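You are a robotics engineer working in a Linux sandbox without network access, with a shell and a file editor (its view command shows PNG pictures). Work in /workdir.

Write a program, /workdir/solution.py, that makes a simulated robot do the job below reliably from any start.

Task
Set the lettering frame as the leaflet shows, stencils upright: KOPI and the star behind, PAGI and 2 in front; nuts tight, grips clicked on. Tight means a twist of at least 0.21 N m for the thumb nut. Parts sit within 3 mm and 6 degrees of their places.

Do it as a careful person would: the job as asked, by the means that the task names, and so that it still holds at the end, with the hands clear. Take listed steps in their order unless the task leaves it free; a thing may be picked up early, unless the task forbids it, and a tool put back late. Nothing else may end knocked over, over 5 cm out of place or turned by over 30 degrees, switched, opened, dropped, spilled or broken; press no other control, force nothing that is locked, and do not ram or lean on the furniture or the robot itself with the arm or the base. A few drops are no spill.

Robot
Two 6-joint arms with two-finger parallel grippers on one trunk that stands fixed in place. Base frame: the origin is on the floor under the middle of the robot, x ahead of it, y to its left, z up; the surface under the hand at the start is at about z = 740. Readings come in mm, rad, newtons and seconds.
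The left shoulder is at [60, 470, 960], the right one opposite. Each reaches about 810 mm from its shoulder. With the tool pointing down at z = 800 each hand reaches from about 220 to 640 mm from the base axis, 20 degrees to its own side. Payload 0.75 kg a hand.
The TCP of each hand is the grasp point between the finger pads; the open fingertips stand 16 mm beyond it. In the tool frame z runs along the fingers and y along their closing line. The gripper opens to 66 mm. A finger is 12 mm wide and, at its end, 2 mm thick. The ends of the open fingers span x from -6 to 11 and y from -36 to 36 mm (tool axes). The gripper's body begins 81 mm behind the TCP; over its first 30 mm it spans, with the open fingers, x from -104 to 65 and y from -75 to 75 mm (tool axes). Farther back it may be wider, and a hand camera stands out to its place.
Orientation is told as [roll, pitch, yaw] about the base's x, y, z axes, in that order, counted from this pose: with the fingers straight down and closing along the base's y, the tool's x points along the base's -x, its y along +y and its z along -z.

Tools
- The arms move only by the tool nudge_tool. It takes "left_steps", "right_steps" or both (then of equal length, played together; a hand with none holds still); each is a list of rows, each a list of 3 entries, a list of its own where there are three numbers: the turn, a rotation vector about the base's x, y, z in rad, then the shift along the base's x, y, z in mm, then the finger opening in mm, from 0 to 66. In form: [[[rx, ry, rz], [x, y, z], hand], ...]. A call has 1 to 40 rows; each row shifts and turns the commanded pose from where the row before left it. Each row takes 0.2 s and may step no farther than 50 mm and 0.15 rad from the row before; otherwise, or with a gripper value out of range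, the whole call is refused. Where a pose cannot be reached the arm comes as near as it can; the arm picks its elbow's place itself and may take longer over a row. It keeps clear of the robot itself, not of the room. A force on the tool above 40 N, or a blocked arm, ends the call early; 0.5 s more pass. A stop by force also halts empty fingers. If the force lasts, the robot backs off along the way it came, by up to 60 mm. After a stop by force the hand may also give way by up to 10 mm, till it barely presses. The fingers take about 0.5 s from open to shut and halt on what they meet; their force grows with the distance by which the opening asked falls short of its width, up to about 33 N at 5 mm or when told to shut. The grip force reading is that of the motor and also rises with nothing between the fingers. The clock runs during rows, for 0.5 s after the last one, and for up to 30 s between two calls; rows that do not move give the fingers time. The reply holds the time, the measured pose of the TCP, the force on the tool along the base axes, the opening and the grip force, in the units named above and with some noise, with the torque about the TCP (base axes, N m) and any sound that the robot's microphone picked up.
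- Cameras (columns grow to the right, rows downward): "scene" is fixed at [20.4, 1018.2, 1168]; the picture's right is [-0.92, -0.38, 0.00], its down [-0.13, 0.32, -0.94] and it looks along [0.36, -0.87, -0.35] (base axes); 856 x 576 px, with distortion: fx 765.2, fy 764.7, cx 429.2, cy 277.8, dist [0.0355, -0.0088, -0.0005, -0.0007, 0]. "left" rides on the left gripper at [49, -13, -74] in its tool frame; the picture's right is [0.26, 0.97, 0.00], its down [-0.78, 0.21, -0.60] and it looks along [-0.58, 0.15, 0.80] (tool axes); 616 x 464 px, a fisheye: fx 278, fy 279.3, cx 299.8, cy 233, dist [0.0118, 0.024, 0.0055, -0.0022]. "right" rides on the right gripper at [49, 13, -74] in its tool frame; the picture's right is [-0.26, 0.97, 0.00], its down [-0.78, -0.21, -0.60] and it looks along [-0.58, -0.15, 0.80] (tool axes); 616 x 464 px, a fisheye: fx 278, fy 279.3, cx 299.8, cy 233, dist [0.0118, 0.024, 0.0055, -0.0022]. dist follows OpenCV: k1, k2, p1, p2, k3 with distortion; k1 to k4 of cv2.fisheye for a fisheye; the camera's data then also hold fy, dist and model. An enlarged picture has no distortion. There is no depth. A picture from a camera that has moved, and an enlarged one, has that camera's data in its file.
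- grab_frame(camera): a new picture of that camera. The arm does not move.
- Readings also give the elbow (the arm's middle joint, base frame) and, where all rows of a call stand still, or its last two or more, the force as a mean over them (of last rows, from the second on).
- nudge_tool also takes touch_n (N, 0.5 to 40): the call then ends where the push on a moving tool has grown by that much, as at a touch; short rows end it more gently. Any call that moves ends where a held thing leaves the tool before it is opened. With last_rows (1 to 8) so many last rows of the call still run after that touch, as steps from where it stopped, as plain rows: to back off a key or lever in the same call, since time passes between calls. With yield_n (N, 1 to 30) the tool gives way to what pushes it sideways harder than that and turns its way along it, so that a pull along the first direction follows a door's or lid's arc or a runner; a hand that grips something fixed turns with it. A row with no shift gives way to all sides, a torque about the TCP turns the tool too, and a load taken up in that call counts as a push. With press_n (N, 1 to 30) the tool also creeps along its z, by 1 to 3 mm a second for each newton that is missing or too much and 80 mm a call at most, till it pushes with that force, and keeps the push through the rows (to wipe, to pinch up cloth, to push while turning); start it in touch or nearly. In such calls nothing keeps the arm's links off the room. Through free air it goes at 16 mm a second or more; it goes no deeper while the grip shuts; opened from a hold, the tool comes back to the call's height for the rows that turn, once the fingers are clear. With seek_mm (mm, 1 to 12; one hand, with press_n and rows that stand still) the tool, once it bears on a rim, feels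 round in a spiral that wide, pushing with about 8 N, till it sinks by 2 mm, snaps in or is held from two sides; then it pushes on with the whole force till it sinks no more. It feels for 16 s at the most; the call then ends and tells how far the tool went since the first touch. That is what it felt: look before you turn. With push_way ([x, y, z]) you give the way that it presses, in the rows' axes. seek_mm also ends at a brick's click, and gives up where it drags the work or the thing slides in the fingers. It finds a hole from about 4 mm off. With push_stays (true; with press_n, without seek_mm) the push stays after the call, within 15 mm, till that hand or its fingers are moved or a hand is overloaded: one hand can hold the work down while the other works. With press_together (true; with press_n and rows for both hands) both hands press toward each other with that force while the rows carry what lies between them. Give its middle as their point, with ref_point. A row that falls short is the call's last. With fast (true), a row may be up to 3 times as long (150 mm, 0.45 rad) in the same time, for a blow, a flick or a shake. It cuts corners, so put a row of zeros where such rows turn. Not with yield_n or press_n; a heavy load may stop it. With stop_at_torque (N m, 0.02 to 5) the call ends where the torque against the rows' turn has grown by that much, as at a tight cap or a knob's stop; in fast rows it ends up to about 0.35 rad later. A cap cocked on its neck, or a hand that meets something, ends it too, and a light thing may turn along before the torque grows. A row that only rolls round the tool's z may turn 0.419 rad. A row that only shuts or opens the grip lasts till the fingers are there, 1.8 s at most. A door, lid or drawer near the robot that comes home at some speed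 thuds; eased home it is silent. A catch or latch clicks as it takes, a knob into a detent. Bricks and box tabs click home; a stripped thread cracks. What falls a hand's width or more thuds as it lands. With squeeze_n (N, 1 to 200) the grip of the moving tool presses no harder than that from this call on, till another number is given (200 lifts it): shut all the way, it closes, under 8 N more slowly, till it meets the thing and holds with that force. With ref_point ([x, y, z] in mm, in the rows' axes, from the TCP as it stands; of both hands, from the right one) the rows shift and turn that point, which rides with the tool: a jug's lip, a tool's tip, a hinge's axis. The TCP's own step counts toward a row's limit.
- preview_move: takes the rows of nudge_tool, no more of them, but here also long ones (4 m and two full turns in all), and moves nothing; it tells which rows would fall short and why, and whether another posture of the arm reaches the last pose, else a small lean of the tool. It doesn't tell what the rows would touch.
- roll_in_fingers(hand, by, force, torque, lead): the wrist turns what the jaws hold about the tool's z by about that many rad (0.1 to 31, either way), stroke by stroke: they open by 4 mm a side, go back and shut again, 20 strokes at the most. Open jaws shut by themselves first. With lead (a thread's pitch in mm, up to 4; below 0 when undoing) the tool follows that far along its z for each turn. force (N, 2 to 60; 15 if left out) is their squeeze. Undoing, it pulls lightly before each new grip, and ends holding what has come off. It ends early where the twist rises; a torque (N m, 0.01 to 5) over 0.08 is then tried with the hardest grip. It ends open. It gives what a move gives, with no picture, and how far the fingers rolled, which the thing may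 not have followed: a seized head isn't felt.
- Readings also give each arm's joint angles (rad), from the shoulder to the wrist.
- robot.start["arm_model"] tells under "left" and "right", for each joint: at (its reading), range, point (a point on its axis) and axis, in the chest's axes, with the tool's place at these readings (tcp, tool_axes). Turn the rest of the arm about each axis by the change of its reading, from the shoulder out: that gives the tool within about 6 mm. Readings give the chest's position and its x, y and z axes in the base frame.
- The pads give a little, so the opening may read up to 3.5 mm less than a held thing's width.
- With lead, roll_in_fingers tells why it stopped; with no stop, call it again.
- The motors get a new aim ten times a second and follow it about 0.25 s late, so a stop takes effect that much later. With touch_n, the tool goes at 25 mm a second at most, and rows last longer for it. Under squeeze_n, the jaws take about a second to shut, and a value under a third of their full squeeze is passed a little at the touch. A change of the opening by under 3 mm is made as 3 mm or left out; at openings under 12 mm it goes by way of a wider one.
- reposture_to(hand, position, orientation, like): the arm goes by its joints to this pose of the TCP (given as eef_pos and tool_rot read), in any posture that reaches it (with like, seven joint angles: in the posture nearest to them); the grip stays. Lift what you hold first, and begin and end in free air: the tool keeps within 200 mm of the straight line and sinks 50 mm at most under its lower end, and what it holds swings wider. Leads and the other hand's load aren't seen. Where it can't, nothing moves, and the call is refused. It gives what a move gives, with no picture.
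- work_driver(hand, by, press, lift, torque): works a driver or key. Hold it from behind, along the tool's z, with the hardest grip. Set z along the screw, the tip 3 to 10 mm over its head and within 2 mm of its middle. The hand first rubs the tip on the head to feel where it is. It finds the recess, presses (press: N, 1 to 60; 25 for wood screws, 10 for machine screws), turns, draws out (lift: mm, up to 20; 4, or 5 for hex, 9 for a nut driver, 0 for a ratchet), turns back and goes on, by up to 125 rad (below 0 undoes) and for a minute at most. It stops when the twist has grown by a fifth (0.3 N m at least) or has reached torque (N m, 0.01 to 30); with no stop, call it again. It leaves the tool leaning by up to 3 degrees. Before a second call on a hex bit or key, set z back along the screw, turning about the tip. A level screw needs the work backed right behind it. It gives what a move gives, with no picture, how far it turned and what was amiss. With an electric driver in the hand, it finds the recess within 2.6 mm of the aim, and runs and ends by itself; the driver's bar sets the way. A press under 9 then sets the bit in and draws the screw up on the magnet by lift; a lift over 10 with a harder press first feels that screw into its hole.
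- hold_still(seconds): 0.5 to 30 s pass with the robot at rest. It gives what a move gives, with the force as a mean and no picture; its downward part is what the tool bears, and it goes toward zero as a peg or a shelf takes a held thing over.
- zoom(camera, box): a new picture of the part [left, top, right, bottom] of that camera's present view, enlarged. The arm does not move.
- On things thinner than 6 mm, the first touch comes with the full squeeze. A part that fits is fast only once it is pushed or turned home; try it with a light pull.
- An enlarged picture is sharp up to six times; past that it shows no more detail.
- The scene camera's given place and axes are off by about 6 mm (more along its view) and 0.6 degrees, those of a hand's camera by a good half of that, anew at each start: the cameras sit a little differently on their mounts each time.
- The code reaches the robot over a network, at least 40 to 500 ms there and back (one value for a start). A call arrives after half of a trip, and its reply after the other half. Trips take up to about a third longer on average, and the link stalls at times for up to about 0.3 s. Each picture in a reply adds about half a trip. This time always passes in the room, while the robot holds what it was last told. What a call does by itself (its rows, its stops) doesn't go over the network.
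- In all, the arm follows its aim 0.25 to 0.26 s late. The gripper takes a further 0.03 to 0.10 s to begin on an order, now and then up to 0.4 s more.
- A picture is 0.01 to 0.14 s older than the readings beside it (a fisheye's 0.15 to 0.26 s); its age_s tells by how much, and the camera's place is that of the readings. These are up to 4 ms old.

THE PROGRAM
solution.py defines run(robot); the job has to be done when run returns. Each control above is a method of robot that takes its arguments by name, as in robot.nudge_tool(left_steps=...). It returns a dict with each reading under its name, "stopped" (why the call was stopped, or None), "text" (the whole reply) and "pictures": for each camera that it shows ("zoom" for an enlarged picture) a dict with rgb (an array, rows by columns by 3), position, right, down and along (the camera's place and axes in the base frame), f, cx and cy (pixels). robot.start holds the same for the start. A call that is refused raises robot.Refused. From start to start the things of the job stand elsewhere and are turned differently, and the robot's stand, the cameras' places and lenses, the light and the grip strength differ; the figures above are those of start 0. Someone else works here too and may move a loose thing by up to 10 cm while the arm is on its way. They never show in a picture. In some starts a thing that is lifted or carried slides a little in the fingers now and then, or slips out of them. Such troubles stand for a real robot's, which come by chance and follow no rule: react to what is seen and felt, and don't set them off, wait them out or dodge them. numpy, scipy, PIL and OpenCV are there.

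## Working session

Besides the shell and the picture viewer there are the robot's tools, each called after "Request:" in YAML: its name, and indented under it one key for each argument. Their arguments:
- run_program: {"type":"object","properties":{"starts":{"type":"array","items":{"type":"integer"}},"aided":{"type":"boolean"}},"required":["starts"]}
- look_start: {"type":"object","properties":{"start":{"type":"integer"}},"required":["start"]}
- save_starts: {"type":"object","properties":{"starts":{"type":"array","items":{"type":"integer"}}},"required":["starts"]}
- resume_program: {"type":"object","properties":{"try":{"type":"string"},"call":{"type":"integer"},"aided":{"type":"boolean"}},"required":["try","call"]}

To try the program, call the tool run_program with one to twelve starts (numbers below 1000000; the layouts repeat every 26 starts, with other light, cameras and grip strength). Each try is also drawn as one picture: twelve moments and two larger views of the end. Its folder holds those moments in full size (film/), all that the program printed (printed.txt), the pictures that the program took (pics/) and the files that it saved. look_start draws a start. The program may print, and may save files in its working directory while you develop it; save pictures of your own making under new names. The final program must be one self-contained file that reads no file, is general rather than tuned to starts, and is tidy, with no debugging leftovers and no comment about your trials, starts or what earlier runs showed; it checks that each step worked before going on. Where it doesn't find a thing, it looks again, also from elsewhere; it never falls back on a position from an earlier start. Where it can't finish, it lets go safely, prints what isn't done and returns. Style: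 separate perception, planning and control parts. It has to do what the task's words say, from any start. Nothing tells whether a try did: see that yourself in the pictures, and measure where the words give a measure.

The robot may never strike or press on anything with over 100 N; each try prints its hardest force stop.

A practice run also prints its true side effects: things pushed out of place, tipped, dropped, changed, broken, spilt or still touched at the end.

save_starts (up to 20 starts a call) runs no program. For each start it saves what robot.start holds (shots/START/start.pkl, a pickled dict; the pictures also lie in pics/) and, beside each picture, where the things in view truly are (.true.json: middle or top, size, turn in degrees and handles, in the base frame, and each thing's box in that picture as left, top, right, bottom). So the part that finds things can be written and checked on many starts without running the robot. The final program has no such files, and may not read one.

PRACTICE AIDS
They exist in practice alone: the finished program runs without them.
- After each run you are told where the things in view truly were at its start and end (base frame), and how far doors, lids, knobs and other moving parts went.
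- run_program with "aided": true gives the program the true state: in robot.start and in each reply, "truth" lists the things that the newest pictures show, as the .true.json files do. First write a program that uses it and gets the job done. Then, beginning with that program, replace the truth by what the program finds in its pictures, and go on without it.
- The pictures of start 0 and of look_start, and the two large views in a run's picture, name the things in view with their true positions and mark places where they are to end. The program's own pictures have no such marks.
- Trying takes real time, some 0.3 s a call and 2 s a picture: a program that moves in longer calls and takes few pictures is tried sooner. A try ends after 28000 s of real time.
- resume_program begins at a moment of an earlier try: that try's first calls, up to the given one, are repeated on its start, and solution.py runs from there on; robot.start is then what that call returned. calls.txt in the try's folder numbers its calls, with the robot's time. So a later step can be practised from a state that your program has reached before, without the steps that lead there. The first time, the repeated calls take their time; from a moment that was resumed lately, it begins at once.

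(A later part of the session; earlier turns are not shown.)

```bash
cd /workdir; cat src/c_track.py src/d_sight.py
```

```text
# =====================================================================================
# Perception: pictures and model fitting
# =====================================================================================

LOOK_NOISE = np.array([0.45, 0.1, 0.06])
SCATTER = np.random.default_rng(0).standard_normal((1500, 6)) * np.linspace(0.7, 2, 1500)[:, None]


class View:
    """A picture with its camera's lens and pose (axes: right, down, along)."""

    def __init__(self, picture):
        self.rgb = np.ascontiguousarray(picture["rgb"])
        u, _, v = np.linalg.svd(np.array([picture[k] for k in ("right", "down", "along")], float).T)
        self.told = pose(picture["position"], u @ v)
        self.T = self.told.copy()
        self.focal = np.array([picture["f"], picture.get("fy", picture["f"])], float)
        self.centre = np.array([picture["cx"], picture["cy"]], float)
        self.fisheye = picture.get("model") == "fisheye"
        self.k = np.array(picture.get("dist", np.zeros(4)), float)
        self.colour = self.rgb.astype(np.float32)
        red, green, blue = cv2.split(np.log(cv2.GaussianBlur(self.colour, (0, 0), 0.8) + 8))
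        self.looks = cv2.merge([(red + green + blue) / 3, red - blue, red - green])
        self.carried, self._blurred = [], (0, self.looks)

    @property
    def at(self):
        return self.T[:3, 3]

    @property
    def hand(self):
        """The bodies that ride with the camera."""
        return [Body(b.shape, self.T @ b.T, b.name) for b in self.carried]

    def blurred(self, sigma):
        if self._blurred[0] != sigma:
            self._blurred = sigma, cv2.GaussianBlur(self.looks, (0, 0), sigma)
        return self._blurred[1]

    def _bend(self, t2):
        k = self.k
        if self.fisheye:
            return 1 + t2 * (k[0] + t2 * (k[1] + t2 * (k[2] + t2 * k[3])))
        return 1 + t2 * (k[0] + t2 * k[1])

    def project(self, points):
        q = (np.asarray(points, float) - self.at) @ self.T[:3, :3]
        r = np.hypot(q[..., 0], q[..., 1]) + 1e-9
        t = np.arctan2(r, q[..., 2])
        t = np.minimum(t, 1.5) if self.fisheye else np.tan(np.minimum(t, 1.05))
        return q[..., :2] * (t * self._bend(t * t) / r)[..., None] * self.focal + self.centre

    def rays(self, pixels):
        q = (np.asarray(pixels, float) - self.centre) / self.focal
        bent = np.linalg.norm(q, axis=-1) + 1e-9
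        t = bent
        for _ in range(6):
            t = bent / self._bend(t * t)
        t = t if self.fisheye else np.arctan(t)
        return np.concatenate([q * (np.sin(t) / bent)[..., None], np.cos(t)[..., None]], -1) @ self.T[:3, :3].T

    def on_level(self, pixels, z):
        """Where the rays through these pixels meet the level z."""
        rays = self.rays(pixels)
        return self.at + rays * ((z - self.at[2]) / np.minimum(rays[..., 2], -1e-3))[..., None]

    def inside(self, pixels, margin=4):
        height, width = self.rgb.shape[:2]
        ok = ((pixels > margin) & (pixels < (width - 1 - margin, height - 1 - margin))).all(-1)
        if self.fisheye:
            ok &= np.linalg.norm(pixels - (width / 2, height / 2), axis=-1) < 0.49 * width - margin
        return ok

    @staticmethod
    def sample(image, pixels):
        flat = np.asarray(pixels, np.float32).reshape(-1, 2)
        count = len(flat)
        flat = np.resize(flat, (count // 1024 + 1, 1024, 2))
        values = cv2.remap(image, flat, None, cv2.INTER_LINEAR, borderMode=cv2.BORDER_REPLICATE)
        return values.reshape((-1,) + image.shape[2:])[:count].reshape(np.shape(pixels)[:-1] + image.shape[2:])

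    def visible(self, points, bodies, slack=1.5):
        """Whether the points are in the picture and nothing of the bodies or the hand hides them."""
        offsets = points - self.at
        depth = cast(list(bodies) + self.hand, self.at, unit(offsets))[0]
        return self.inside(self.project(points)) & (depth > np.linalg.norm(offsets, axis=1) - slack)


class Outline:
    """Points at which a body's paint should end against another paint in one view."""

    def __init__(self, view, body, scene, limit=500, behind=UNKNOWN, clear=3.0):
        self.view, self.body = view, body
        shape, R = body.shape, body.T[:3, :3]
        points = apply(body.T, shape.points)
        facing = np.einsum("ijk,ik->ij", shape.normals, unit(view.at - points) @ R)
        paint = np.where(facing[:, 0] > facing[:, 1], shape.paints[:, 0], shape.paints[:, 1])
        front = facing > 0
        crease = front.all(1) & (shape.paints.max(1) == GREY_SIDE) & (shape.paints.min(1) == GREY)
        keep = np.flatnonzero(((front[:, 0] != front[:, 1]) & (paint != UNKNOWN) | crease)
                              & view.inside(view.project(points)))
        if len(keep) > 3 * limit:
            keep = keep[np.linspace(0, len(keep) - 1, 3 * limit).astype(int)]
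        points, paint, crease = points[keep], np.where(crease, GREY, paint)[keep], crease[keep]
        tangents = shape.tangents[keep] @ R.T
        outward = np.where(crease[:, None], shape.normals[keep].sum(1) * (1, 1, 0), shape.normals[keep].sum(1)) @ R.T
        pixels = view.project(points)
        along = view.project(points + tangents * 0.2) - pixels
        normals = unit(along)[:, ::-1] * (1, -1)
        sign = np.sign(((view.project(points + outward * 0.2) - pixels) * normals).sum(1))
        normals *= sign[:, None]
        bodies = [body] + [b for b in list(scene) + view.hand if b is not body]
        probes = pixels + normals * np.array([-0.7, 1.2, clear])[:, None, None]
        depth, found, owner = (a.reshape(3, -1) for a in cast(bodies, view.at, view.rays(probes.reshape(-1, 2))))
        distance = np.linalg.norm(points - view.at, axis=1)
        found = np.where(owner < 0, behind, found)
        good = (owner[0] == 0) & (depth[0] > distance - 2.5) & (found[1] == found[2]) & (found[1] != paint)
        good &= (depth[1] > distance - 3) & (owner[1] == owner[2]) & (np.linalg.norm(along, axis=1) > 0.02)
        good &= (found[0] != found[1]) & ~((owner[1] == 0) & (found[1] == GREY))
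        step = (LOOKS[found[1]] - LOOKS[paint]) / LOOK_NOISE
        size = np.linalg.norm(step, axis=1)
        good &= np.nan_to_num(size) > 0.8
        good = np.flatnonzero(good)
        if len(good) > limit:
            good = good[np.linspace(0, len(good) - 1, limit).astype(int)]
        self.local = shape.points[keep][good]
        self.normals = normals[good]
        self.weights = (step[good] / size[good, None] / LOOK_NOISE).astype(np.float32)
        self.contrast = size[good]
        self.targets, self.found = pixels[good], np.zeros(len(good), bool)

    def __len__(self):
        return len(self.local)

    def pixels(self):
        return self.view.project(apply(self.body.T, self.local))

    def _profiles(self, image, pixels, offsets):
        across = self.normals[:, None, :] * offsets[None, :, None]
        along = self.normals[:, None, ::-1] * (1.3, -1.3)
        return sum(self.view.sample(image, pixels[:, None] + across + k * along) for k in (-1, 0, 1)) / 3

    def search(self, reach):
        """Finds the expected step of colour within so many pixels across each point."""
        if not len(self):
            return
        pixels, rows = self.pixels(), np.arange(len(self))
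        offsets = np.arange(-reach - 1.5, reach + 1.6, 0.5)
        values = np.einsum("ijk,ik->ij", self._profiles(self.view.looks, pixels, offsets), self.weights)
        steps = (values[:, 6:] - values[:, :-6]) / self.contrast[:, None]
        offsets = offsets[3:-3]
        sharp = values[:, 4:-2] - values[:, 2:-4]
        peak = np.zeros(steps.shape, bool)
        peak[:, 1:-1] = (sharp[:, 1:-1] >= sharp[:, :-2]) & (sharp[:, 1:-1] > sharp[:, 2:])
        merit = np.where(peak, np.minimum(steps, 0.8) * (1 - 0.5 * (offsets / reach) ** 2), 0)
        best = merit.argmax(1)
        self.found = (merit[rows, best] > 0) & (steps[rows, best] > 0.2)
        self.targets = pixels + self.normals * offsets[best, None]
        # The edge lies where the colours of its two sides are mixed half and half.
        fine = np.arange(-2.0, 2.1, 0.5)
        colours = self._profiles(self.view.colour, self.targets, fine)
        first, change = colours[:, 0], colours[:, -1] - colours[:, 0]
        share = np.einsum("ijk,ik->ij", colours - first[:, None], change) / ((change ** 2).sum(1)[:, None] + 1e-6)
        area = (np.clip(share, 0, 1).sum(1) - 0.5) * 0.5
        self.targets += self.normals * np.clip(2.0 - area, -1, 1)[:, None]

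    def misses(self):
        return ((self.pixels() - self.targets) * self.normals).sum(1)

    def slopes(self):
        """The points and how their misses change as they move."""
        points = apply(self.body.T, self.local)
        shifted = self.view.project(points + 0.1 * np.eye(3)[:, None]) - self.view.project(points)
        return points, (shifted * self.normals).sum(2).T / 0.1

    def agreement(self, tolerance=1.3):
        """How many of the points have their edge."""
        return int((self.found & (np.abs(self.misses()) < tolerance)).sum()) if len(self) else 0


def fit(pairs, things, expected, information, scene, reaches=(8, 4, 2.5), riders=(), **outline_options):
    """Moves things (views or bodies) till the outlines of the (view, body) pairs lie on the pictures' edges.

    The information matrix holds them to their expected poses; the riders go with the last of the things.
    Returns the outlines and the poses' covariance.
    """
    slot = {id(thing): slice(6 * i, 6 * i + 6) for i, thing in enumerate(things)}
    outlines = []
    for turn_number, reach in enumerate(reaches):
        if turn_number == 0 or reaches[turn_number - 1] > 3:
            outlines = [Outline(view, body, scene, **outline_options) for view, body in pairs]
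        for outline in outlines:
            outline.search(reach)
        for scale in np.geomspace(reach * 0.7, max(reach * 0.2, 0.6), 4):
            H = information.copy()
            g = information @ np.concatenate([gap(thing.T, T) for thing, T in zip(things, expected)])
            for outline in filter(len, outlines):
                miss = outline.misses()
                points, slopes = outline.slopes()
                weight = outline.found / (1 + (miss / scale) ** 2) ** 2 / max(scale, 1.2) ** 2
                J = np.zeros((len(miss), len(g)))
                for thing, sign in ((things[-1] if outline.body in riders else outline.body, 1), (outline.view, -1)):
                    if id(thing) in slot:
                        J[:, slot[id(thing)]] = sign * np.c_[slopes, np.cross(points - thing.at, slopes)]
                H += J.T @ (J * weight[:, None])
                g += J.T @ (miss * weight)
            step = -np.linalg.solve(H, g)
            for thing in things:
                before, thing.T = thing.T, moved(thing.T, step[slot[id(thing)]])
            for rider in riders:
                rider.T = things[-1].T @ inverse(before) @ rider.T
    return outlines, np.linalg.inv(H)


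def agreement(outlines, tolerance=1.3):
    """The share of outline points that have their edge, and their number."""
    count = sum(o.agreement(tolerance) for o in outlines)
    return count / max(sum(map(len, outlines)), 1), count


def merit_of(outlines, tolerance=0.9):
    """From 0 to 1: how closely the outlines lie on the pictures' edges; few points count for less."""
    misses = np.concatenate([np.where(o.found, o.misses(), 99) for o in outlines if len(o)] + [[99] * 6])
    return float(np.exp(-0.5 * (misses / tolerance) ** 2).mean())


def edge_scores(outlines, pixel_sets, blur):
    """For each trial placing of the outlines' points, how much of the expected steps is there."""
    view = outlines[0].view
    looks = view.blurred(blur / 2)
    normals = np.vstack([o.normals for o in outlines]) * blur
    weights = np.vstack([o.weights / o.contrast[:, None] for o in outlines])
    steps = view.sample(looks, pixel_sets + normals) - view.sample(looks, pixel_sets - normals)
    return (np.clip((steps * weights).sum(-1), -0.2, 0.7) * view.inside(pixel_sets)).mean(-1)


def aim_view(view, bodies, scene, angle, rolls=(0,)):
    """Coarse search for a view's orientation within this angle."""
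    outlines = [o for o in (Outline(view, b, scene, 300 // len(bodies) + 40) for b in bodies) if len(o)]
    if not outlines:
        return
    points = np.vstack([apply(o.body.T, o.local) for o in outlines]) - view.at
    blur = max(2.5, angle * view.focal[0] / 8)
    grid = np.arange(-angle, angle + 1e-6, blur / view.focal[0])
    trials = np.array(list(itertools.product(grid, grid, rolls))) @ view.T[:3, :3].T
    pixels = view.project(np.einsum("nj,tjk->tnk", points, Rotation.from_rotvec(trials).as_matrix()) + view.at)
    scores = edge_scores(outlines, pixels, blur) * (1 - 0.1 * (trials ** 2).sum(1) / angle ** 2)
    view.T = moved(view.T, np.r_[0, 0, 0, trials[scores.argmax()]])


def promising_poses(body, views, scene, information, behind, count):
    """So many poses of a body, about as far off as the information allows, at which its edges match best."""
    outlines = [o for o in (Outline(view, body, scene, 80, behind) for view in views) if len(o)]
    if not outlines:
        return []
    steps = SCATTER @ np.linalg.cholesky(np.linalg.inv(information)).T
    turns = Rotation.from_rotvec(steps[:, 3:]).as_matrix().swapaxes(1, 2)
    pixels = [o.view.project(o.local @ body.T[:3, :3].T @ turns + body.at + steps[:, None, :3]) for o in outlines]
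    scores = sum(len(o) * edge_scores([o], placings, 4) for o, placings in zip(outlines, pixels))
    pixels, poses = np.hstack(pixels), []
    for _ in range(count):
        best = scores.argmax()
        poses.append(moved(body.T, steps[best]))
        scores[np.linalg.norm(pixels - pixels[best], axis=2).mean(1) < 5] = -np.inf
    return poses


# =====================================================================================
# Perception: the hands' cameras
# =====================================================================================

class Scene:
    """What is known of the things on the bench."""

    def __init__(self):
        self.frame, self.bench = Body(FRAME, np.eye(4), "frame"), Body(BENCH, np.eye(4), "bench")
        self.parts, self.kept_free = [], []
        self.fitted = {}      # the parts that are on the frame, with their poses in its axes

    def put_frame(self, T):
        self.frame.T = T
        for part, place in self.fitted.items():
            part.T = T @ place

    @property
    def loose(self):
        return [part for part in self.parts if part not in self.fitted]

    @property
    def clamped(self):
        return any(part.shape is PLATE for part in self.fitted)

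    @property
    def fixtures(self):
        return [self.frame, self.bench]

    @property
    def bodies(self):
        return self.fixtures + self.parts

    @contextlib.contextmanager
    def without(self, *parts):
        before, self.parts = self.parts, [part for part in self.parts if part not in parts]
        try:
            yield
        finally:
            self.parts = before + [part for part in self.parts if part not in before]


class Sight:
    """Turns the hands' pictures into views whose poses are known against the bench."""

    def __init__(self, calibration, scene):
        self.calibration, self.scene, self.calibrated = calibration, scene, set()

    def view(self, picture, hand, opening, load=None, grip=None):
        view = View(picture)
        view.side, view.opening, view.load, view.grip, view.placed = hand, opening, load, grip, False
        view.reading = view.told @ inverse(self.calibration.told_mounts[hand])
        self.predict(view)
        return view

    def predict(self, view):
        """Puts the view and the frame where the calibration expects them; returns the covariance of that."""
        (view.T, frame), slopes, noise = self.calibration.expect_view(view.side, view.reading)
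        self.scene.put_frame(frame)
        view.mount = self.calibration.mount(view.side)
        tool = inverse(view.mount)
        view.carried = hand_bodies(tool, view.opening)
        if view.load:
            view.carried.append(Body(view.load.shape, tool @ inverse(view.grip)))
        return self.calibration.doubt(slopes, noise)

    @staticmethod
    def enlarged(picture, view):
        """The view of an enlarged picture that was taken from the same place as this view."""
        close = View(picture)
        step = inverse(view.told) @ close.told
        close.T, close.mount = view.T @ step, view.mount @ step
        close.carried = [Body(body.shape, inverse(step) @ body.T) for body in view.carried]
        return close

    def find_frame(self, view):
        """Localises a view of a hand that is not yet calibrated; True if the frame was found."""
        for x, y, yaw in flat_guesses([view], FRAME, BOARD_Z + FRAME_TOP, (250, 800), (-400, 600),
                                      np.arange(-30, 31, 5) * DEG, 3):
            seen = flat_pose(x, y, BOARD_Z, yaw)
            if not self.calibrated:
                self.calibration.bench = self.scene.bench.T = seen
            if self.localise(view, self.calibration.frame @ inverse(seen)):
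                self.calibrated.add(view.side)
                return True
        return False

    def follow_frame(self, view):
        """Looks for a frame that has slid far from where it was; True if the view shows it."""
        before = self.calibration.frame
        shape, level = (PLATE, PLATE_Z + 5) if self.scene.clamped else (FRAME, FRAME_TOP)
        xs, ys = before[:2, 3, None] + (-330, 330)
        for x, y, yaw in flat_guesses([view], shape, BOARD_Z + level, xs, ys, np.arange(-45, 46, 5) * DEG, 3):
            self.calibration.put_frame(flat_pose(x, y, BOARD_Z, yaw), 5, 2 * DEG)
            if self.localise(view):
                return True
        self.calibration.put_frame(before, 5, 2 * DEG)
        self.predict(view)
        return False

    def localise(self, view, hint=np.eye(4), learn=True):
        """Fits a view to the frame and the bench and lets the calibration learn from it; True if it fits."""
        scene = self.scene
        doubt = self.predict(view)
        expected = [view.T, scene.frame.T]
        vague = np.sqrt((np.diag(doubt)[3:6] + (np.diag(doubt)[:3] + np.diag(doubt)[6:9]) / 250 ** 2).max())
        best, landmarks = None, scene.fixtures + [part for part in scene.fitted if part.shape is PLATE]
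        for wide in (False, True) if vague < 0.5 * DEG else (True,):
            view.T = hint @ expected[0]
            scene.put_frame(expected[1])
            information = np.linalg.inv(doubt * (4 if wide and vague < 0.5 * DEG else 1))
            if wide:
                angle = np.clip(2.5 * vague, 2 * DEG, 8 * DEG)
                aim_view(view, landmarks, scene.bodies, angle, np.linspace(-angle, angle, 5) / 2)
            outlines, remaining = fit([(view, body) for body in landmarks], [view, scene.frame], expected, information,
                                      scene.bodies, (8, 5, 5, 4, 2.5) if wide else (4, 2.5), list(scene.fitted))
            share, count = agreement(outlines)
            step = np.r_[gap(view.T, expected[0]), gap(scene.frame.T, expected[1])]
            least_share, least_count = (0.65, 150 if vague > 2 * DEG else 60) if wide else (0.55, 30)
            good = share > least_share and count > least_count and step @ information @ step < 60
            if not best and not wide or good and (not best or count > 1.15 * best[0]): view.share, view.step, view.count, view.chi, view.outlines, view.wide = share, step, count, step @ information @ step, outlines, wide #DEV
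            if not hasattr(view,'share'): view.share, view.step, view.count, view.chi, view.outlines, view.wide = share, step, count, step @ information @ step, outlines, wide #DEV
            if good and (not best or count > 1.15 * best[0]):
                best = count, [view.T, scene.frame.T], information, remaining
            if share > 0.8 or count < 60 * share:
                break
        view.placed = best is not None
        view.contrary = not view.placed and share < 0.35 and sum(map(len, outlines)) > 100
        if best and learn:
            self.calibration.learn(functools.partial(self.calibration.expect_view, view.side, view.reading), *best[1:])
        self.predict(view)
        if best:
            view.T = best[1][0]
        return view.placed

    def fit_mount(self, view):
        """Learns the camera's place on the hand from the outline of the empty fingers."""
        expect = functools.partial(self.calibration.expect_mount, view.side)
        probe, hand = copy.copy(view), hand_bodies(np.eye(4), view.opening)
        (probe.T,), slopes, noise = expect()
        probe.carried, doubt = [], self.calibration.doubt(slopes, noise)
        reaches = (22, 14, 8, 4, 2.5) if np.trace(doubt[:3, :3]) > 4 else (5, 3, 2.5)
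        information = np.linalg.inv(doubt)
        outlines, remaining = fit([(probe, tip) for tip in hand[:2]], [probe], [probe.T], information, hand, reaches,
                                  behind=METAL)
        view.mshare=[agreement([outline])[0] for outline in outlines] #DEV
        if min(agreement([outline])[0] for outline in outlines) > 0.76:
            self.calibration.learn(expect, [probe.T], information, remaining)

    def fit_grip(self, view, part, grip):
        """The tool's pose in the axes of the part that it holds, as the view shows it, and the fit's merit."""
        probe, tool = copy.copy(view), view.T @ inverse(view.mount)
        probe.carried = view.carried[:-1]
        held = Body(part.shape, tool @ inverse(grip))
        axes = both(tool[:3, :3])
        information = axes @ spread((2, 0.5, 2), np.array([1.5, 4, 1.5]) * DEG) @ axes.T
        reaches = (12, 8, 4, 2.5) if view.fisheye else (24, 12, 6, 3)
        merit = refit(held, [probe], self.scene, information, reaches, METAL)
        view.held=held #DEV
        return (inverse(held.T) @ tool if merit > 0.45 else grip), merit

    def fit_post(self, view, shape, T):
        """How far a stud or pin truly stands from this pose, or None if the view does not show it."""
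        post = Body(shape, T)
        others = Scene()
        others.frame, others.bench, others.parts = Body(FLAT_FRAME, self.scene.frame.T), self.scene.bench, self.scene.parts
        merit = refit(post, [view], others, spread((2, 2, 0.01), 1e-4), (24, 12, 6, 3))
        say('  post',round(merit,2),gap(post.T,T)[:3]) #DEV
        return gap(post.T, T)[:3] if merit > 0.4 else None
```

```bash
cd /workdir; cat src/d_find.py src/f_room.py; cat dev/tail.py
```

```text
# =====================================================================================
# Perception: finding things
# =====================================================================================

def level_grid(xs, ys, z, cell):
    """Points on a level; rows run along x, columns along y."""
    x, y = np.meshgrid(*(np.arange(first, last + 1e-6 * cell, cell) for first, last in (xs, ys)), indexing="ij")
    return np.dstack([x, y, np.full(x.shape, float(z))])


def seen_at(view, points, bodies=()):
    """How the picture looks at these points, and which of them it shows."""
    shown = view.visible(points.reshape(-1, 3), bodies).reshape(points.shape[:-1])
    return view.sample(view.looks, view.project(points)), shown


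def detail(values, shown, reach):
    """The values less their local mean; zero where nothing is shown."""
    weight = shown.astype(np.float32)
    mean = cv2.GaussianBlur(values * weight[..., None], (0, 0), reach)
    return (values - mean / (cv2.GaussianBlur(weight, (0, 0), reach)[..., None] + 1e-3)) * weight[..., None]


def best_places(scores, count, apart):
    """Indices of the highest peaks; the last two axes are places."""
    scores, found = scores.copy(), []
    for _ in range(count):
        index = np.unravel_index(scores.argmax(), scores.shape)
        found.append((scores[index], index))
        i, j = index[-2:]
        scores[..., max(i - apart, 0):i + apart + 1, max(j - apart, 0):j + apart + 1] = -np.inf
    return found


def flat_guesses(views, shape, level, xs, ys, yaws, count, contrast=0.5, cell=3.0):
    """Poses (x, y, yaw) at which a flat shape, seen from above on the board, best matches the pictures' hues."""
    grid = level_grid(xs, ys, level, cell)
    total, weight = np.zeros(grid.shape[:2] + (2,), np.float32), np.zeros(grid.shape[:2], np.float32)
    for view in views:
        looks, shown = seen_at(view, grid)
        total += np.clip(detail(looks[..., 1:], shown, 30 / cell), -contrast, contrast)
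        weight += shown
    hues = total / np.maximum(weight, 1)[..., None]
    half = cell * np.ceil(shape.radius / cell + 3)
    patch = level_grid((-half, half), (-half, half), 0, cell)
    scores = []
    for yaw in yaws:
        eye = Z * 1e4
        paint = cast([Body(shape, flat_pose(0, 0, 0, yaw))], eye, unit(patch.reshape(-1, 3) - eye))[1]
        model = LOOKS[np.where(paint == UNKNOWN, BOARD, paint), 1:].reshape(patch.shape[:2] + (2,))
        near = ndimage.binary_dilation((paint != UNKNOWN).reshape(patch.shape[:2]), iterations=int(15 / cell))
        model = np.clip(detail(model.astype(np.float32), near, 30 / cell), -0.5, 0.5)
        scores.append(sum(cv2.filter2D(hues[..., k], -1, model[..., k], borderType=cv2.BORDER_CONSTANT)
                          for k in range(2)) / (model ** 2).sum())
    return [np.r_[grid[i, j, :2], yaws[k]] for _, (k, i, j) in best_places(np.array(scores), count, int(30 / cell))]


def colour_cast(view, scene):
    """How the light and the camera shift the looks in this view, judged by the board."""
    points = apply(scene.bench.T, level_grid(BOARD_X, BOARD_Y, 0, 12)).reshape(-1, 3)
    looks, shown = seen_at(view, points, scene.bodies)
    weights = 1 / np.linalg.norm(points[shown] - view.at, axis=1) ** 2
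    if shown.sum() < 20:
        return np.zeros(3)
    return np.quantile(looks[shown], 0.5, axis=0, weights=weights, method="inverted_cdf") - LOOKS[BOARD]


def ramp(values, low, high):
    return np.clip((values - low) / (high - low), 0, 1)


def closed(image, radius):
    """The image with its dark spots up to this radius filled in."""
    disc = cv2.getStructuringElement(cv2.MORPH_ELLIPSE, (2 * int(radius) + 1,) * 2)
    return cv2.morphologyEx(image.astype(np.float32), cv2.MORPH_CLOSE, disc)


def telltale(shape, looks, shown, cell):
    """For looks on a level grid: how surely each shows the colour that marks this kind of part."""
    light, red_blue, red_green = np.moveaxis(looks, -1, 0)
    if shape is KNOB:
        return ramp(red_green, 0.42, 0.7)
    if shape is STENCIL:
        return ramp(-red_blue, 0.35, 0.6)
    around = closed(np.where(shown, light, 0), 26 / cell)
    return ramp(around - light, 0.15, 0.45) * ramp(np.abs(red_blue), 0.25, 0.12) * ramp(np.abs(red_green), 0.11, 0.05)


def hint_map(shape, views, scene, heights, cell=3.0):
    """Points just over the known surfaces, and how much the views tell of an unknown part at each."""
    grid = apply(scene.bench.T, level_grid((TABLE_EDGE - 25, BOARD_X[1] + 15), np.multiply(BOARD_Y, 1.04), 0, cell))
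    ground = heights(grid.reshape(-1, 3)).reshape(grid.shape[:2])
    grid[..., 2] = np.maximum(ground + {STENCIL: 3.3, NUT: 10, KNOB: 14}[shape], BOARD_Z)
    total, weight = np.zeros(grid.shape[:2]), np.full(grid.shape[:2], 0.15)
    for view in views:
        rays = unit(grid - view.at).reshape(-1, 3)
        depth, paint, owner = cast(scene.bodies + view.hand, view.at, rays)
        pixels = view.project(grid)
        explained = (paint == FINGER) | (paint == RED) | (paint == BLACK) | (paint == BLUE)
        shown = view.inside(pixels) & ~ndimage.binary_dilation(explained.reshape(grid.shape[:2]), iterations=2)
        worth = shown * (rays[:, 2] ** 2).reshape(shown.shape) * ramp(np.linalg.norm(grid - view.at, axis=-1), 520, 250)
        total += worth * telltale(shape, view.sample(view.looks, pixels) - colour_cast(view, scene), shown, cell)
        weight += worth
    return grid, total / weight


def axis_turns(rings, spins):
    """Rotations that tip z by each ring's angle toward so many headings, after each spin about z."""
    return [turn(Z * 2 * np.pi * k / count) @ turn(Y * tip * DEG) @ turn(Z * spin * DEG)
            for tip, count in rings for k in range(count) for spin in spins]


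# The ways in which a part may lie, the usual ones first.
POSTURES = {
    STENCIL: [axis_turns([(0, 1)], range(0, 180, 15)),
              axis_turns([(20, 6), (180, 1)], range(0, 180, 22)) + axis_turns([(90, 16)], (0, 90))],
    NUT: [axis_turns([(0, 1), (180, 1)], (0, 15, 30)),
          axis_turns([(22, 8), (50, 12), (130, 12), (158, 8)], (0, 22.5)) + axis_turns([(90, 16)], (0,))],
    KNOB: [axis_turns([(0, 1), (180, 1), (55, 12), (83, 16), (110, 12)], (0,))],
    PLATE: [axis_turns([(0, 1)], (0,))]}


def nearest_views(views, point, scene, count):
    """The views that show the surroundings of a point best; newer ones count for more."""
    ring = point + 16 * np.array([X, Y, -X, -Y, Z, 2 * X, 2 * Y, -2 * X, -2 * Y])
    worth = [view.visible(ring, scene.fixtures, 12).mean() ** 2 / norm(point - view.at) for view in views]
    order = np.argsort(worth)[::-1][:count]
    return [views[k] for k in order if worth[k] > 0.25 * worth[order[0]] and worth[k] > 0]


def lowest_gap(shape, T, heights):
    """How far a part at this pose floats over what is under it."""
    points = apply(T, PART_SKINS[shape])
    return float(np.sort(points[:, 2] - heights(points))[1])


def refit(body, views, scene, information, reaches=(7, 4, 2.5), behind=UNKNOWN, starts=0):
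    """Fits a body to the views, from its pose and, unless that fits very well, from so many others around it.

    Returns the best fit's merit from 0 to 1.
    """
    def fit_from(T):
        body.T = T
        outlines, _ = fit([(view, body) for view in views], [body], [expected], information, scene.bodies, reaches,
                          limit=250, behind=behind)
        step = gap(body.T, expected)
        body.outlines = outlines #DEV
        return merit_of(outlines, tolerance) - 0.001 * (step @ information @ step), body.T

    expected = body.T
    magnification = max(view.focal[0] / norm(view.at - apply(body.T, body.shape.middle)) for view in views)
    tolerance = 1.8 if body.shape is PLATE else np.clip(0.47 * magnification, 0.9, 2.5)
    fits = [fit_from(expected)]
    if starts and fits[0][0] < 0.8:
        fits += map(fit_from, promising_poses(Body(body.shape, expected), views, scene.bodies, information, behind, starts))
    merit, body.T = max(fits, key=lambda result: result[0])
    return merit


def rim_centre(seed, views, cell=1.5):
    """The middle of the pale rim of a stencil near the seed, at the seed's level."""
    grid = level_grid((-66, 66), (-66, 66), 0, cell)
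    ridges, weight = 0, 0.3
    for view in views:
        looks, shown = seen_at(view, seed + grid)
        pale = looks[..., 0] - np.abs(looks[..., 1] - np.median(looks[..., 1]) + 0.3)
        ridges, weight = ridges + shown * ramp(pale + closed(-pale, 5 / cell), 0.05, 0.3), weight + shown
    scores = 0
    for yaw in np.arange(0, 180, 10) * DEG:
        outside = (np.abs(grid[20:-20, 20:-20] @ turn(Z * yaw))[..., :2] - (23.75, 17.75)).max(-1)
        ring = (np.abs(outside) < 2.5).astype(np.float32)
        scores = np.maximum(scores, cv2.filter2D((ridges / weight).astype(np.float32), -1, ring / ring.sum()))
    scores *= np.linalg.norm(grid, axis=-1) < 32
    return seed + grid[np.unravel_index(scores.argmax(), scores.shape)]


def search_pose(shape, seed, views, scene, heights):
    """The likeliest pose of a part near the seed, and its merit from 0 to 1."""
    shifts = level_grid((-10, 10), (-10, 10), 0, 2.5).reshape(-1, 3)
    levels = np.unique(np.quantile(heights(seed + shifts * shape.radius / 12), (0.25, 0.85), method="nearest").round())
    seeds = [rim_centre(np.r_[seed[:2], level + 16], views) if shape is STENCIL else seed for level in levels]
    best, merit = None, 0
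    for group, rotations in enumerate(POSTURES[shape]):
        trials = []
        for rotation, (level, seed) in itertools.product(rotations, zip(levels, seeds)):
            body = Body(shape, pose((*seed[:2], level - (shape.corners @ rotation[2]).min()), rotation))
            outlines = [o for o in (Outline(view, body, scene.bodies, 50) for view in views) if len(o)]
            if outlines:
                scores = sum(edge_scores([o], o.view.project(apply(body.T, o.local) + shifts[:, None]), 3) * len(o)
                             for o in outlines) / (sum(map(len, outlines)) + 10)
                trials.append((scores.max(), moved(body.T, shifts[scores.argmax()])))
        for _, T in sorted(trials, key=lambda trial: -trial[0])[:12 if group or shape is KNOB else 4]:
            body = Body(shape, T)
            worth = refit(body, views, scene, spread(6, 20 * DEG), (6, 5, 4, 2.5))
            worth -= min(0.05 * max(abs(lowest_gap(shape, body.T, heights)) - 1.5, 0), 0.25)
            if worth > merit:
                best, merit = body, worth
            if merit > 0.8:
                break
        if merit > 0.72:
            break
    return best, merit


def find_parts(shape, count, views, scene, heights, cell=3.0):
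    """Adds to the scene up to so many parts of this shape that the views show and the scene lacks."""
    grid, hints = hint_map(shape, views, scene, heights, cell)
    hints = cv2.GaussianBlur(hints, (0, 0), (10 if shape is STENCIL else 7) / cell)
    found = []
    for _ in range(count + 6):
        seed = grid[np.unravel_index(hints.argmax(), hints.shape)]
        if len(found) == count or hints.max() < (0.03 if shape is STENCIL else 0.25):
            break
        near = nearest_views(views, seed, scene, 4)
        body, merit = search_pose(shape, seed, near, scene, heights)
        LOGF.append((shape,seed,hints.max(),merit,body,near)) #DEV
        hints[np.linalg.norm((grid - seed)[..., :2], axis=-1) < 16] = 0
        on_frame = body and heights(body.at[None])[0] > BOARD_Z + 3
        if merit > (0.66 if on_frame and shape is not STENCIL else 0.55) and all(
                norm(body.at - part.at) > 0.8 * shape.radius for part in scene.parts):
            found.append(body)
            scene.parts.append(body)
            hints[np.linalg.norm((grid - body.at)[..., :2], axis=-1) < 1.1 * shape.radius] = 0
    return found
LOGF=[] #DEV


def find_plate(views, scene, heights):
    """Adds the clamp plate to the scene if the views show it lying about flat, on the board or on the frame."""
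    corners = apply(scene.bench.T, BENCH.solids[0].corners)
    xs, ys = np.c_[corners.min(0) - 60, corners.max(0) + 60][:2]
    shifts = level_grid((-12, 12), (-30, 30), 0, 2.0).reshape(-1, 3)
    best, most = [], 0.45
    for level in (13, PLATE_Z + 2, STUD_TOP + 3):
        for x, y, yaw in flat_guesses(views, PLATE, BOARD_Z + level + 4, xs, ys, np.arange(0, 180, 5) * DEG, 2, 0.08):
            plate = Body(PLATE, flat_pose(x, y, BOARD_Z + level, yaw))
            near = nearest_views(views, plate.at, scene, 5)
            for _ in range(2):
                outlines = [o for o in (Outline(view, plate, scene.bodies, 150) for view in near) if len(o)]
                if sum(map(len, outlines)) > 100:
                    scores = sum(edge_scores([o], o.view.project(apply(plate.T, o.local + shifts[:, None])), 3) * len(o)
                                 for o in outlines)
                    plate.T = plate.T @ pose(shifts[scores.argmax()])
                    merit = refit(plate, near, scene, spread((8, 8, 4), 3 * DEG), (9, 6, 4, 2.5))
                    LOGF.append((PLATE,merit,copy.copy(plate))) #DEV
                    if merit > most and lowest_gap(PLATE, plate.T, heights) > -5:
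                        best, most = [copy.copy(plate)], merit
        if best:
            break
    scene.parts += best
    return best


def floor_picture(body, views):
    """A stencil's floor as the views show it: 1 in the sign, 0 beside it; and how well each cell was seen."""
    points = apply(body.T, level_grid((18, -18), (13.5, -13.5), -5, -1.5))
    total, weight = 0, np.full(points.shape[:2], 1e-6)
    for view in views:
        shown = ndimage.binary_erosion(view.visible(points.reshape(-1, 3), [Body(STENCIL_WALLS, body.T)])
                                       .reshape(weight.shape), border_value=1)
        if shown.sum() > 60:
            red = view.sample(view.colour, view.project(points))[..., 0]
            bright = np.maximum(ndimage.maximum_filter(red * shown, 5), 0.6 * np.quantile(red[shown], 0.92))
            worth = shown * (150 / norm(view.at - body.at)) ** 4 * (unit(view.at - body.at) @ body.T[:3, 2]) ** 2
            total, weight = total + worth * ramp(red / bright, 0.35, 0.85), weight + worth
    return total / weight, np.minimum(weight / 0.03, 1)


def sign_misfits(body, views):
    """How badly each of the signs fits a stencil, as its axes stand and turned half round."""
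    picture, weight = floor_picture(body, views)
    nudges = list(itertools.product((-1, 0, 1), repeat=2))
    return np.array([[min((weight * (picture - np.roll(GLYPHS[sign][::way, ::way], nudge, (0, 1))) ** 2).sum()
                          for nudge in nudges) for way in (1, -1)] for sign in SIGNS])


def other_reading(stencil, view):
    """The sign and the turn of its top, if a close view clearly shows others than an upright stencil is taken to have."""
    misfits = sign_misfits(stencil, [view])
    own = misfits[SIGNS.index(stencil.name)]
    say('  sign',stencil.name,own,SIGNS[misfits.min(1).argmin()],np.sort(misfits.ravel())[:3]) #DEV
    if stencil.T[2, 2] < 0.9 or (own.min() if stencil.name in "IO" else own[0]) < 1.5 * misfits.min() + 5:
        return None
    sign, way = np.unravel_index(misfits.argmin(), misfits.shape)
    return SIGNS[sign], way * np.pi


def name_stencils(stencils, names, views, scene):
    """Gives each stencil one of the names, and turns its axes so that x points to the top of its sign."""
    misfits = np.array([sign_misfits(s, nearest_views(views, s.at, scene, 4)) for s in stencils])
    misfits = misfits[:, [SIGNS.index(name) for name in names]]
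    for row, column in zip(*linear_sum_assignment(misfits.min(2))):
        stencil = stencils[row]
        stencil.name = names[column]
        if abs(yaw_of(stencil.T)) > np.pi / 2 if stencil.name in "IO" else misfits[row, column].argmin():
            stencil.T = stencil.T @ flat_pose(0, 0, 0, np.pi)


# =====================================================================================
# Planning: free room and routes
# =====================================================================================

MARGINS = (1, 2, 4, 6, 9, 12)
MAP_CORNER, MAP_SIZE = np.array([100.0, -700.0]), (850, 1500)


def skin(solids, spacing):
    """Points strewn over the faces of solids."""
    points = []
    for solid in solids:
        for a, b, c in solid.corners[ConvexHull(solid.corners).simplices]:
            count = int(max(norm(a - b), norm(b - c), norm(c - a)) / spacing) + 1
            points += [(a * i + b * j + c * (count - i - j)) / count
                       for i in range(count + 1) for j in range(count + 1 - i)]
    points = np.array(points)
    return points[np.unique(np.round(points / (0.7 * spacing)), axis=0, return_index=True)[1]]


TIP_SKIN = np.r_[skin(FINGERTIPS[1].solids, 4), FINGERTIPS[1].corners]
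ROOT_SKIN = np.r_[skin(FINGER_ROOTS[1].solids, 12), FINGER_ROOTS[1].corners]
BLOCK_SKIN = np.vstack([skin(HAND_BLOCKS, 14)] + [block.corners for block in HAND_BLOCKS])
PART_SKINS = {shape: np.r_[skin(shape.solids, 6), shape.corners] for shape in (STENCIL, PLATE, NUT, KNOB)}


def hand_skin(opening):
    """Points on the fingertips, and on the rest of the hand."""
    tips, roots = (np.vstack([(points + Y * opening / 2) * (1, s, 1) for s in (1, -1)])
                   for points in (TIP_SKIN, ROOT_SKIN))
    return tips, np.r_[roots, BLOCK_SKIN]


def map_cells(points):
    cells = (points[..., :2] - MAP_CORNER + 0.5).astype(np.int32)
    return np.clip(cells[..., 0], 0, MAP_SIZE[0] - 1), np.clip(cells[..., 1], 0, MAP_SIZE[1] - 1)


def raise_map(heights, body):
    """Enters a body's upper surface in a height map of 1 mm cells."""
    for solid in body.shape.solids:
        rows, columns = map_cells(apply(body.T, solid.corners))
        x, y = np.ogrid[rows.min():rows.max() + 1, columns.min():columns.max() + 1]
        top, bottom = np.full((x.size, y.size), np.inf, np.float32), np.float32(-np.inf)
        for a, b, c, d in (solid.planes @ inverse(body.T)):
            level = -(a * (x + MAP_CORNER[0]) + b * (y + MAP_CORNER[1]) + d).astype(np.float32)
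            if c > -1e-4:
                top = np.minimum(top, level / np.float32(max(c, 1e-4)))
            else:
                bottom = np.maximum(bottom, level / np.float32(c))
        heights[x, y] = np.maximum(heights[x, y], np.where(top > np.maximum(bottom, 600), top, 0))


def height_map(bodies):
    heights = np.full(MAP_SIZE, TABLE_Z, np.float32)
    for body in bodies:
        raise_map(heights, body)
    return heights


class Room:
    """Height maps of the scene, widened by each of the margins."""

    def __init__(self, scene, *more):
        self.heights = height_map(scene.bodies + scene.kept_free + list(more))
        self.widened = [cv2.dilate(self.heights, cv2.getStructuringElement(cv2.MORPH_ELLIPSE, (2 * m + 1,) * 2))
                        for m in MARGINS]

    def depth(self, points, level):
        """How far the points (or each set of them) reach under the map of this level of margin."""
        return (self.widened[level][map_cells(points)] - points[..., 2]).max(-1)

    def margins(self, tools, opening):
        """For each tool: its fingertips' side room (0 if none; the hand needs more), and the room under them."""
        tips, rest = (np.float32(points) @ np.float32(tools[:, :3, :3]).swapaxes(1, 2) + np.float32(tools[:, None, :3, 3])
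                      for points in hand_skin(opening))
        side, free = np.zeros(len(tools)), np.arange(len(tools))
        for level in range(len(MARGINS) - 2):
            free = free[self.depth(tips[free], level) < 0.5]
            free = free[self.depth(rest[free], level + 2) < -MARGINS[level + 1]]
            side[free] = MARGINS[level]
        return side, -self.depth(tips, 0)

    def rise(self, tool, points, headroom):
        """How far a tool has to go up to give its points this headroom and the widest margin."""
        return max(self.depth(apply(tool, points), -1) + headroom, 0)

    def free_spots(self, radius, count):
        """So many spots on the board, spread out, that have this much room around them; each with its spare room."""
        clear, inside = (cv2.distanceTransform(free.astype(np.uint8), cv2.DIST_L2, 5)
                         for free in (~ndimage.binary_fill_holes(self.heights > BOARD_Z + 1), self.heights > BOARD_Z - 1))
        room = np.minimum(clear, inside) * (inside > 24)
        spots = []
        while len(spots) < count and room.max() > radius:
            row, column = np.unravel_index(np.minimum(room, radius + 25).argmax(), room.shape)
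            spots.append(np.r_[MAP_CORNER + (row, column), BOARD_Z, room[row, column] - radius])
            cv2.circle(room, (int(column), int(row)), 32, 0, -1)
        return np.array(spots).reshape(-1, 4)


class Reach:
    """What one arm can reach, by its calibration."""

    def __init__(self, calibration, side):
        self.side, self.chain = side, calibration.chains[side]
        self.to_arm = inverse(calibration.foot(side))
        stretched = self.chain.forward(np.array([0.6, 1.0, 0.7, 0, 1, 0]))[1]
        self.errors = calibration.joint_errors(side, stretched)

    def spare(self, tool):
        return self.chain.spare_reach(self.to_arm @ tool, self.errors)

    def strain(self, tool, least=4.0):
        """0 for an easy pose, more toward the arm's limits, infinite beyond them; also for arrays of poses."""
        spare, wrist = self.spare(tool), self.chain.spare_turn(self.to_arm @ tool)
        return np.where((spare < least) | (spare > 380) | (wrist < 0.08), np.inf,
                        np.maximum(1 - spare / 45, 0) + np.maximum(1 - wrist / 0.4, 0))


def route(chain, room, start, end, points, headroom=14):
    """Poses from start to end that keep the tool's points over everything on the way."""
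    first, last = tool_angles(start), tool_angles(end)
    for angles, T in ((first, start), (last, end)):
        angles[0] = chain.azimuth(T) + wrap(angles[0] - chain.azimuth(T))
    wrists = [apply(T, chain.wrist_in_tool) for T in (start, end)]
    poses = []
    for share in np.linspace(0, 1, int(max(norm(wrists[1] - wrists[0]) / 15, norm(last - first) / 0.08)) + 2):
        axes = tool_axes(*(first + share * (last - first)))
        position = wrists[0] + share * (wrists[1] - wrists[0]) - axes @ chain.wrist_in_tool
        poses.append(pose((*position[:2], start[2, 3] + share * (end[2, 3] - start[2, 3])), axes))
    heights = np.array([T[2, 3] + room.rise(T, points, headroom) for T in poses])
    steps = np.abs(np.subtract.outer(*[np.arange(len(poses))] * 2))
    for T, height in zip(poses, (heights - 10 * np.maximum(steps - 1, 0)).max(1)):
        T[2, 3] = height
    return poses + [end]


def lookout(reach, room, mount, point, distance, direction, yaw=None):
    """A pose from which the hand's camera sees the point beside the fingers, looking about this way."""
    ray = unit(mount[:3, :3] @ (0, -0.4, 1))
    azimuth = np.arctan2(*(point - reach.chain.shoulder)[1::-1])
    points = np.vstack(hand_skin(66))
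    best, least = None, np.inf
    for heading_angle, tilt in itertools.product(azimuth + np.arange(-90, 91, 15) * DEG, np.arange(-30, 46, 7.5) * DEG):
        axes = tool_axes(heading_angle, tilt)
        tool = pose(point - axes @ (mount[:3, 3] + ray * distance), axes)
        cost = 3 * norm(axes @ ray - unit(direction)) + 0.3 * abs(wrap(heading_angle - (azimuth if yaw is None else yaw)))
        if cost < least:
            cost += reach.strain(tool, 15)
        if cost < least and not room.rise(tool, points, 15):
            best, least = tool, cost
    return best
import pickle,traceback,sys,io,os
def _named():
    G=globals();D={k:v for k,v in G.items() if isinstance(v,Shape) or isinstance(v,type) and v.__module__==Job.__module__}
    return D
def checkpoint(j,name):
    D={id(v):k for k,v in _named().items()}
    j.calibration.loosen_frame(1e-3,1e-5)
    for b in j.scene.bodies+[a.load for a in j.arms.values() if a.load]: b.__dict__.pop('outlines',None)
    class P(pickle.Pickler):
        def persistent_id(s,o):
            if o is j.link: return 'link'
            return D.get(id(o))
    P(open(name+'.ckpt','wb')).dump(j);say('CHECKPOINT',name,'t',j.link.readings['time'])
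def restore(robot,path):
    D=_named();D['link']=Link(robot)
    class U(pickle.Unpickler):
        def persistent_load(s,k): return D[k]
    return U(open(path,'rb')).load()
def dump():
    pickle.dump(dict(A=ALOG,V=VLOG),open('log.pkl','wb'));open('said.txt','w').write('\n'.join(SAID)+'\n')
RESUME=None;FROM=0;UNTIL=9
def main(j):
    for k,(name,step) in list(enumerate(j.steps()))[FROM:UNTIL]:
        step();say('DONE',name);checkpoint(j,'s%d'%(k+1));dump()
def run(robot):
    j=restore(robot,RESUME) if RESUME else Job(robot)
    try: main(j);print('OK',end=' ')
    except Exception as e:
        say(traceback.format_exc()[-1500:]);print('FAILED',repr(e)[:150],[s[5:] for s in SAID if s.startswith('DONE')][-1:])
    try: j.leave()
    except Exception as e: say(traceback.format_exc()[-1500:]);print('LEAVE FAILED')
    print('troubles',sum(s.startswith('TROUBLE') for s in SAID));dump()
def st(j,arm,tag,ref):
    g=gap(arm.tool@inverse(arm.grip),ref);say(tag,g[:3],(g[3:]/DEG).round(),'lag',gap(arm.aim,arm.reading)[:3],'F',arm.force,'M',arm.moment.round(2)*100,arm.opening)
def zoomat(j,arm,p,r,name):
    v=j.picture(arm);c=v.project(p);b=[int(c[0]-r),int(c[1]-r),int(c[0]+r),int(c[1]+r)]
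    z=j.link.robot.zoom(camera=arm.side,box=b)['pictures']['zoom'];pickle.dump((z,v.T,v.told,j.scene.frame.T),open(name+'.pkl','wb'))
def brief(r): return [l for l in r['text'].split('\n') if not l.startswith(('left_','right_','chest'))]
```

```bash
cd /workdir; for s in 28 35 36 51 39 46 33 31; do echo "== $s"; grep -E "CHECKPOINT" runs/031_start$s/said.txt | awk '{printf "%s:%s ", $2,$4}'; echo; grep -c TROUBLE runs/031_start$s/said.txt; wc -l < runs/031_start$s/calls.txt; ls runs/031_start$s/pics | wc -l; done; free -m
```

```text
== 28
s1:45.3 s2:45.3 s3:240.4 s4:438.8 s5:468.8 s6:1667.3 s7:2155.5 s8:2337.8 s9:2337.8 
2
1103
254
== 35
s1:41.0 s2:41.0 s3:285.2 s4:579.0 s5:617.5 s6:1681.1 s7:2184.1 s8:2304.1 s9:2304.1 
7
1127
312
== 36
s1:45.2 s2:45.2 s3:225.0 s4:481.4 s5:518.0 s6:1706.6 s7:2348.1 s8:2495.0 s9:2495.0 
3
1177
300
== 51
s1:183.8 s2:183.8 s3:535.7 s4:927.6 s5:951.5 s6:2339.5 s7:2736.2 s8:2878.4 s9:2878.4 
5
1494
436
== 39
s1:187.8 s2:187.8 s3:595.6 s4:829.6 s5:857.7 s6:2460.2 
16
1190
402
== 46
s1:114.8 s2:114.8 
10
305
210
== 33
s1:44.8 s2:376.7 s3:1153.3 
15
654
== 31
s1:187.4 
0
122
106
               total        used        free      shared  buff/cache   available
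Mem:            3984         333        3280          13         593        3651
Swap:              0           0           0bash: runs/031_start33/calls.txt: No such file or directory
```

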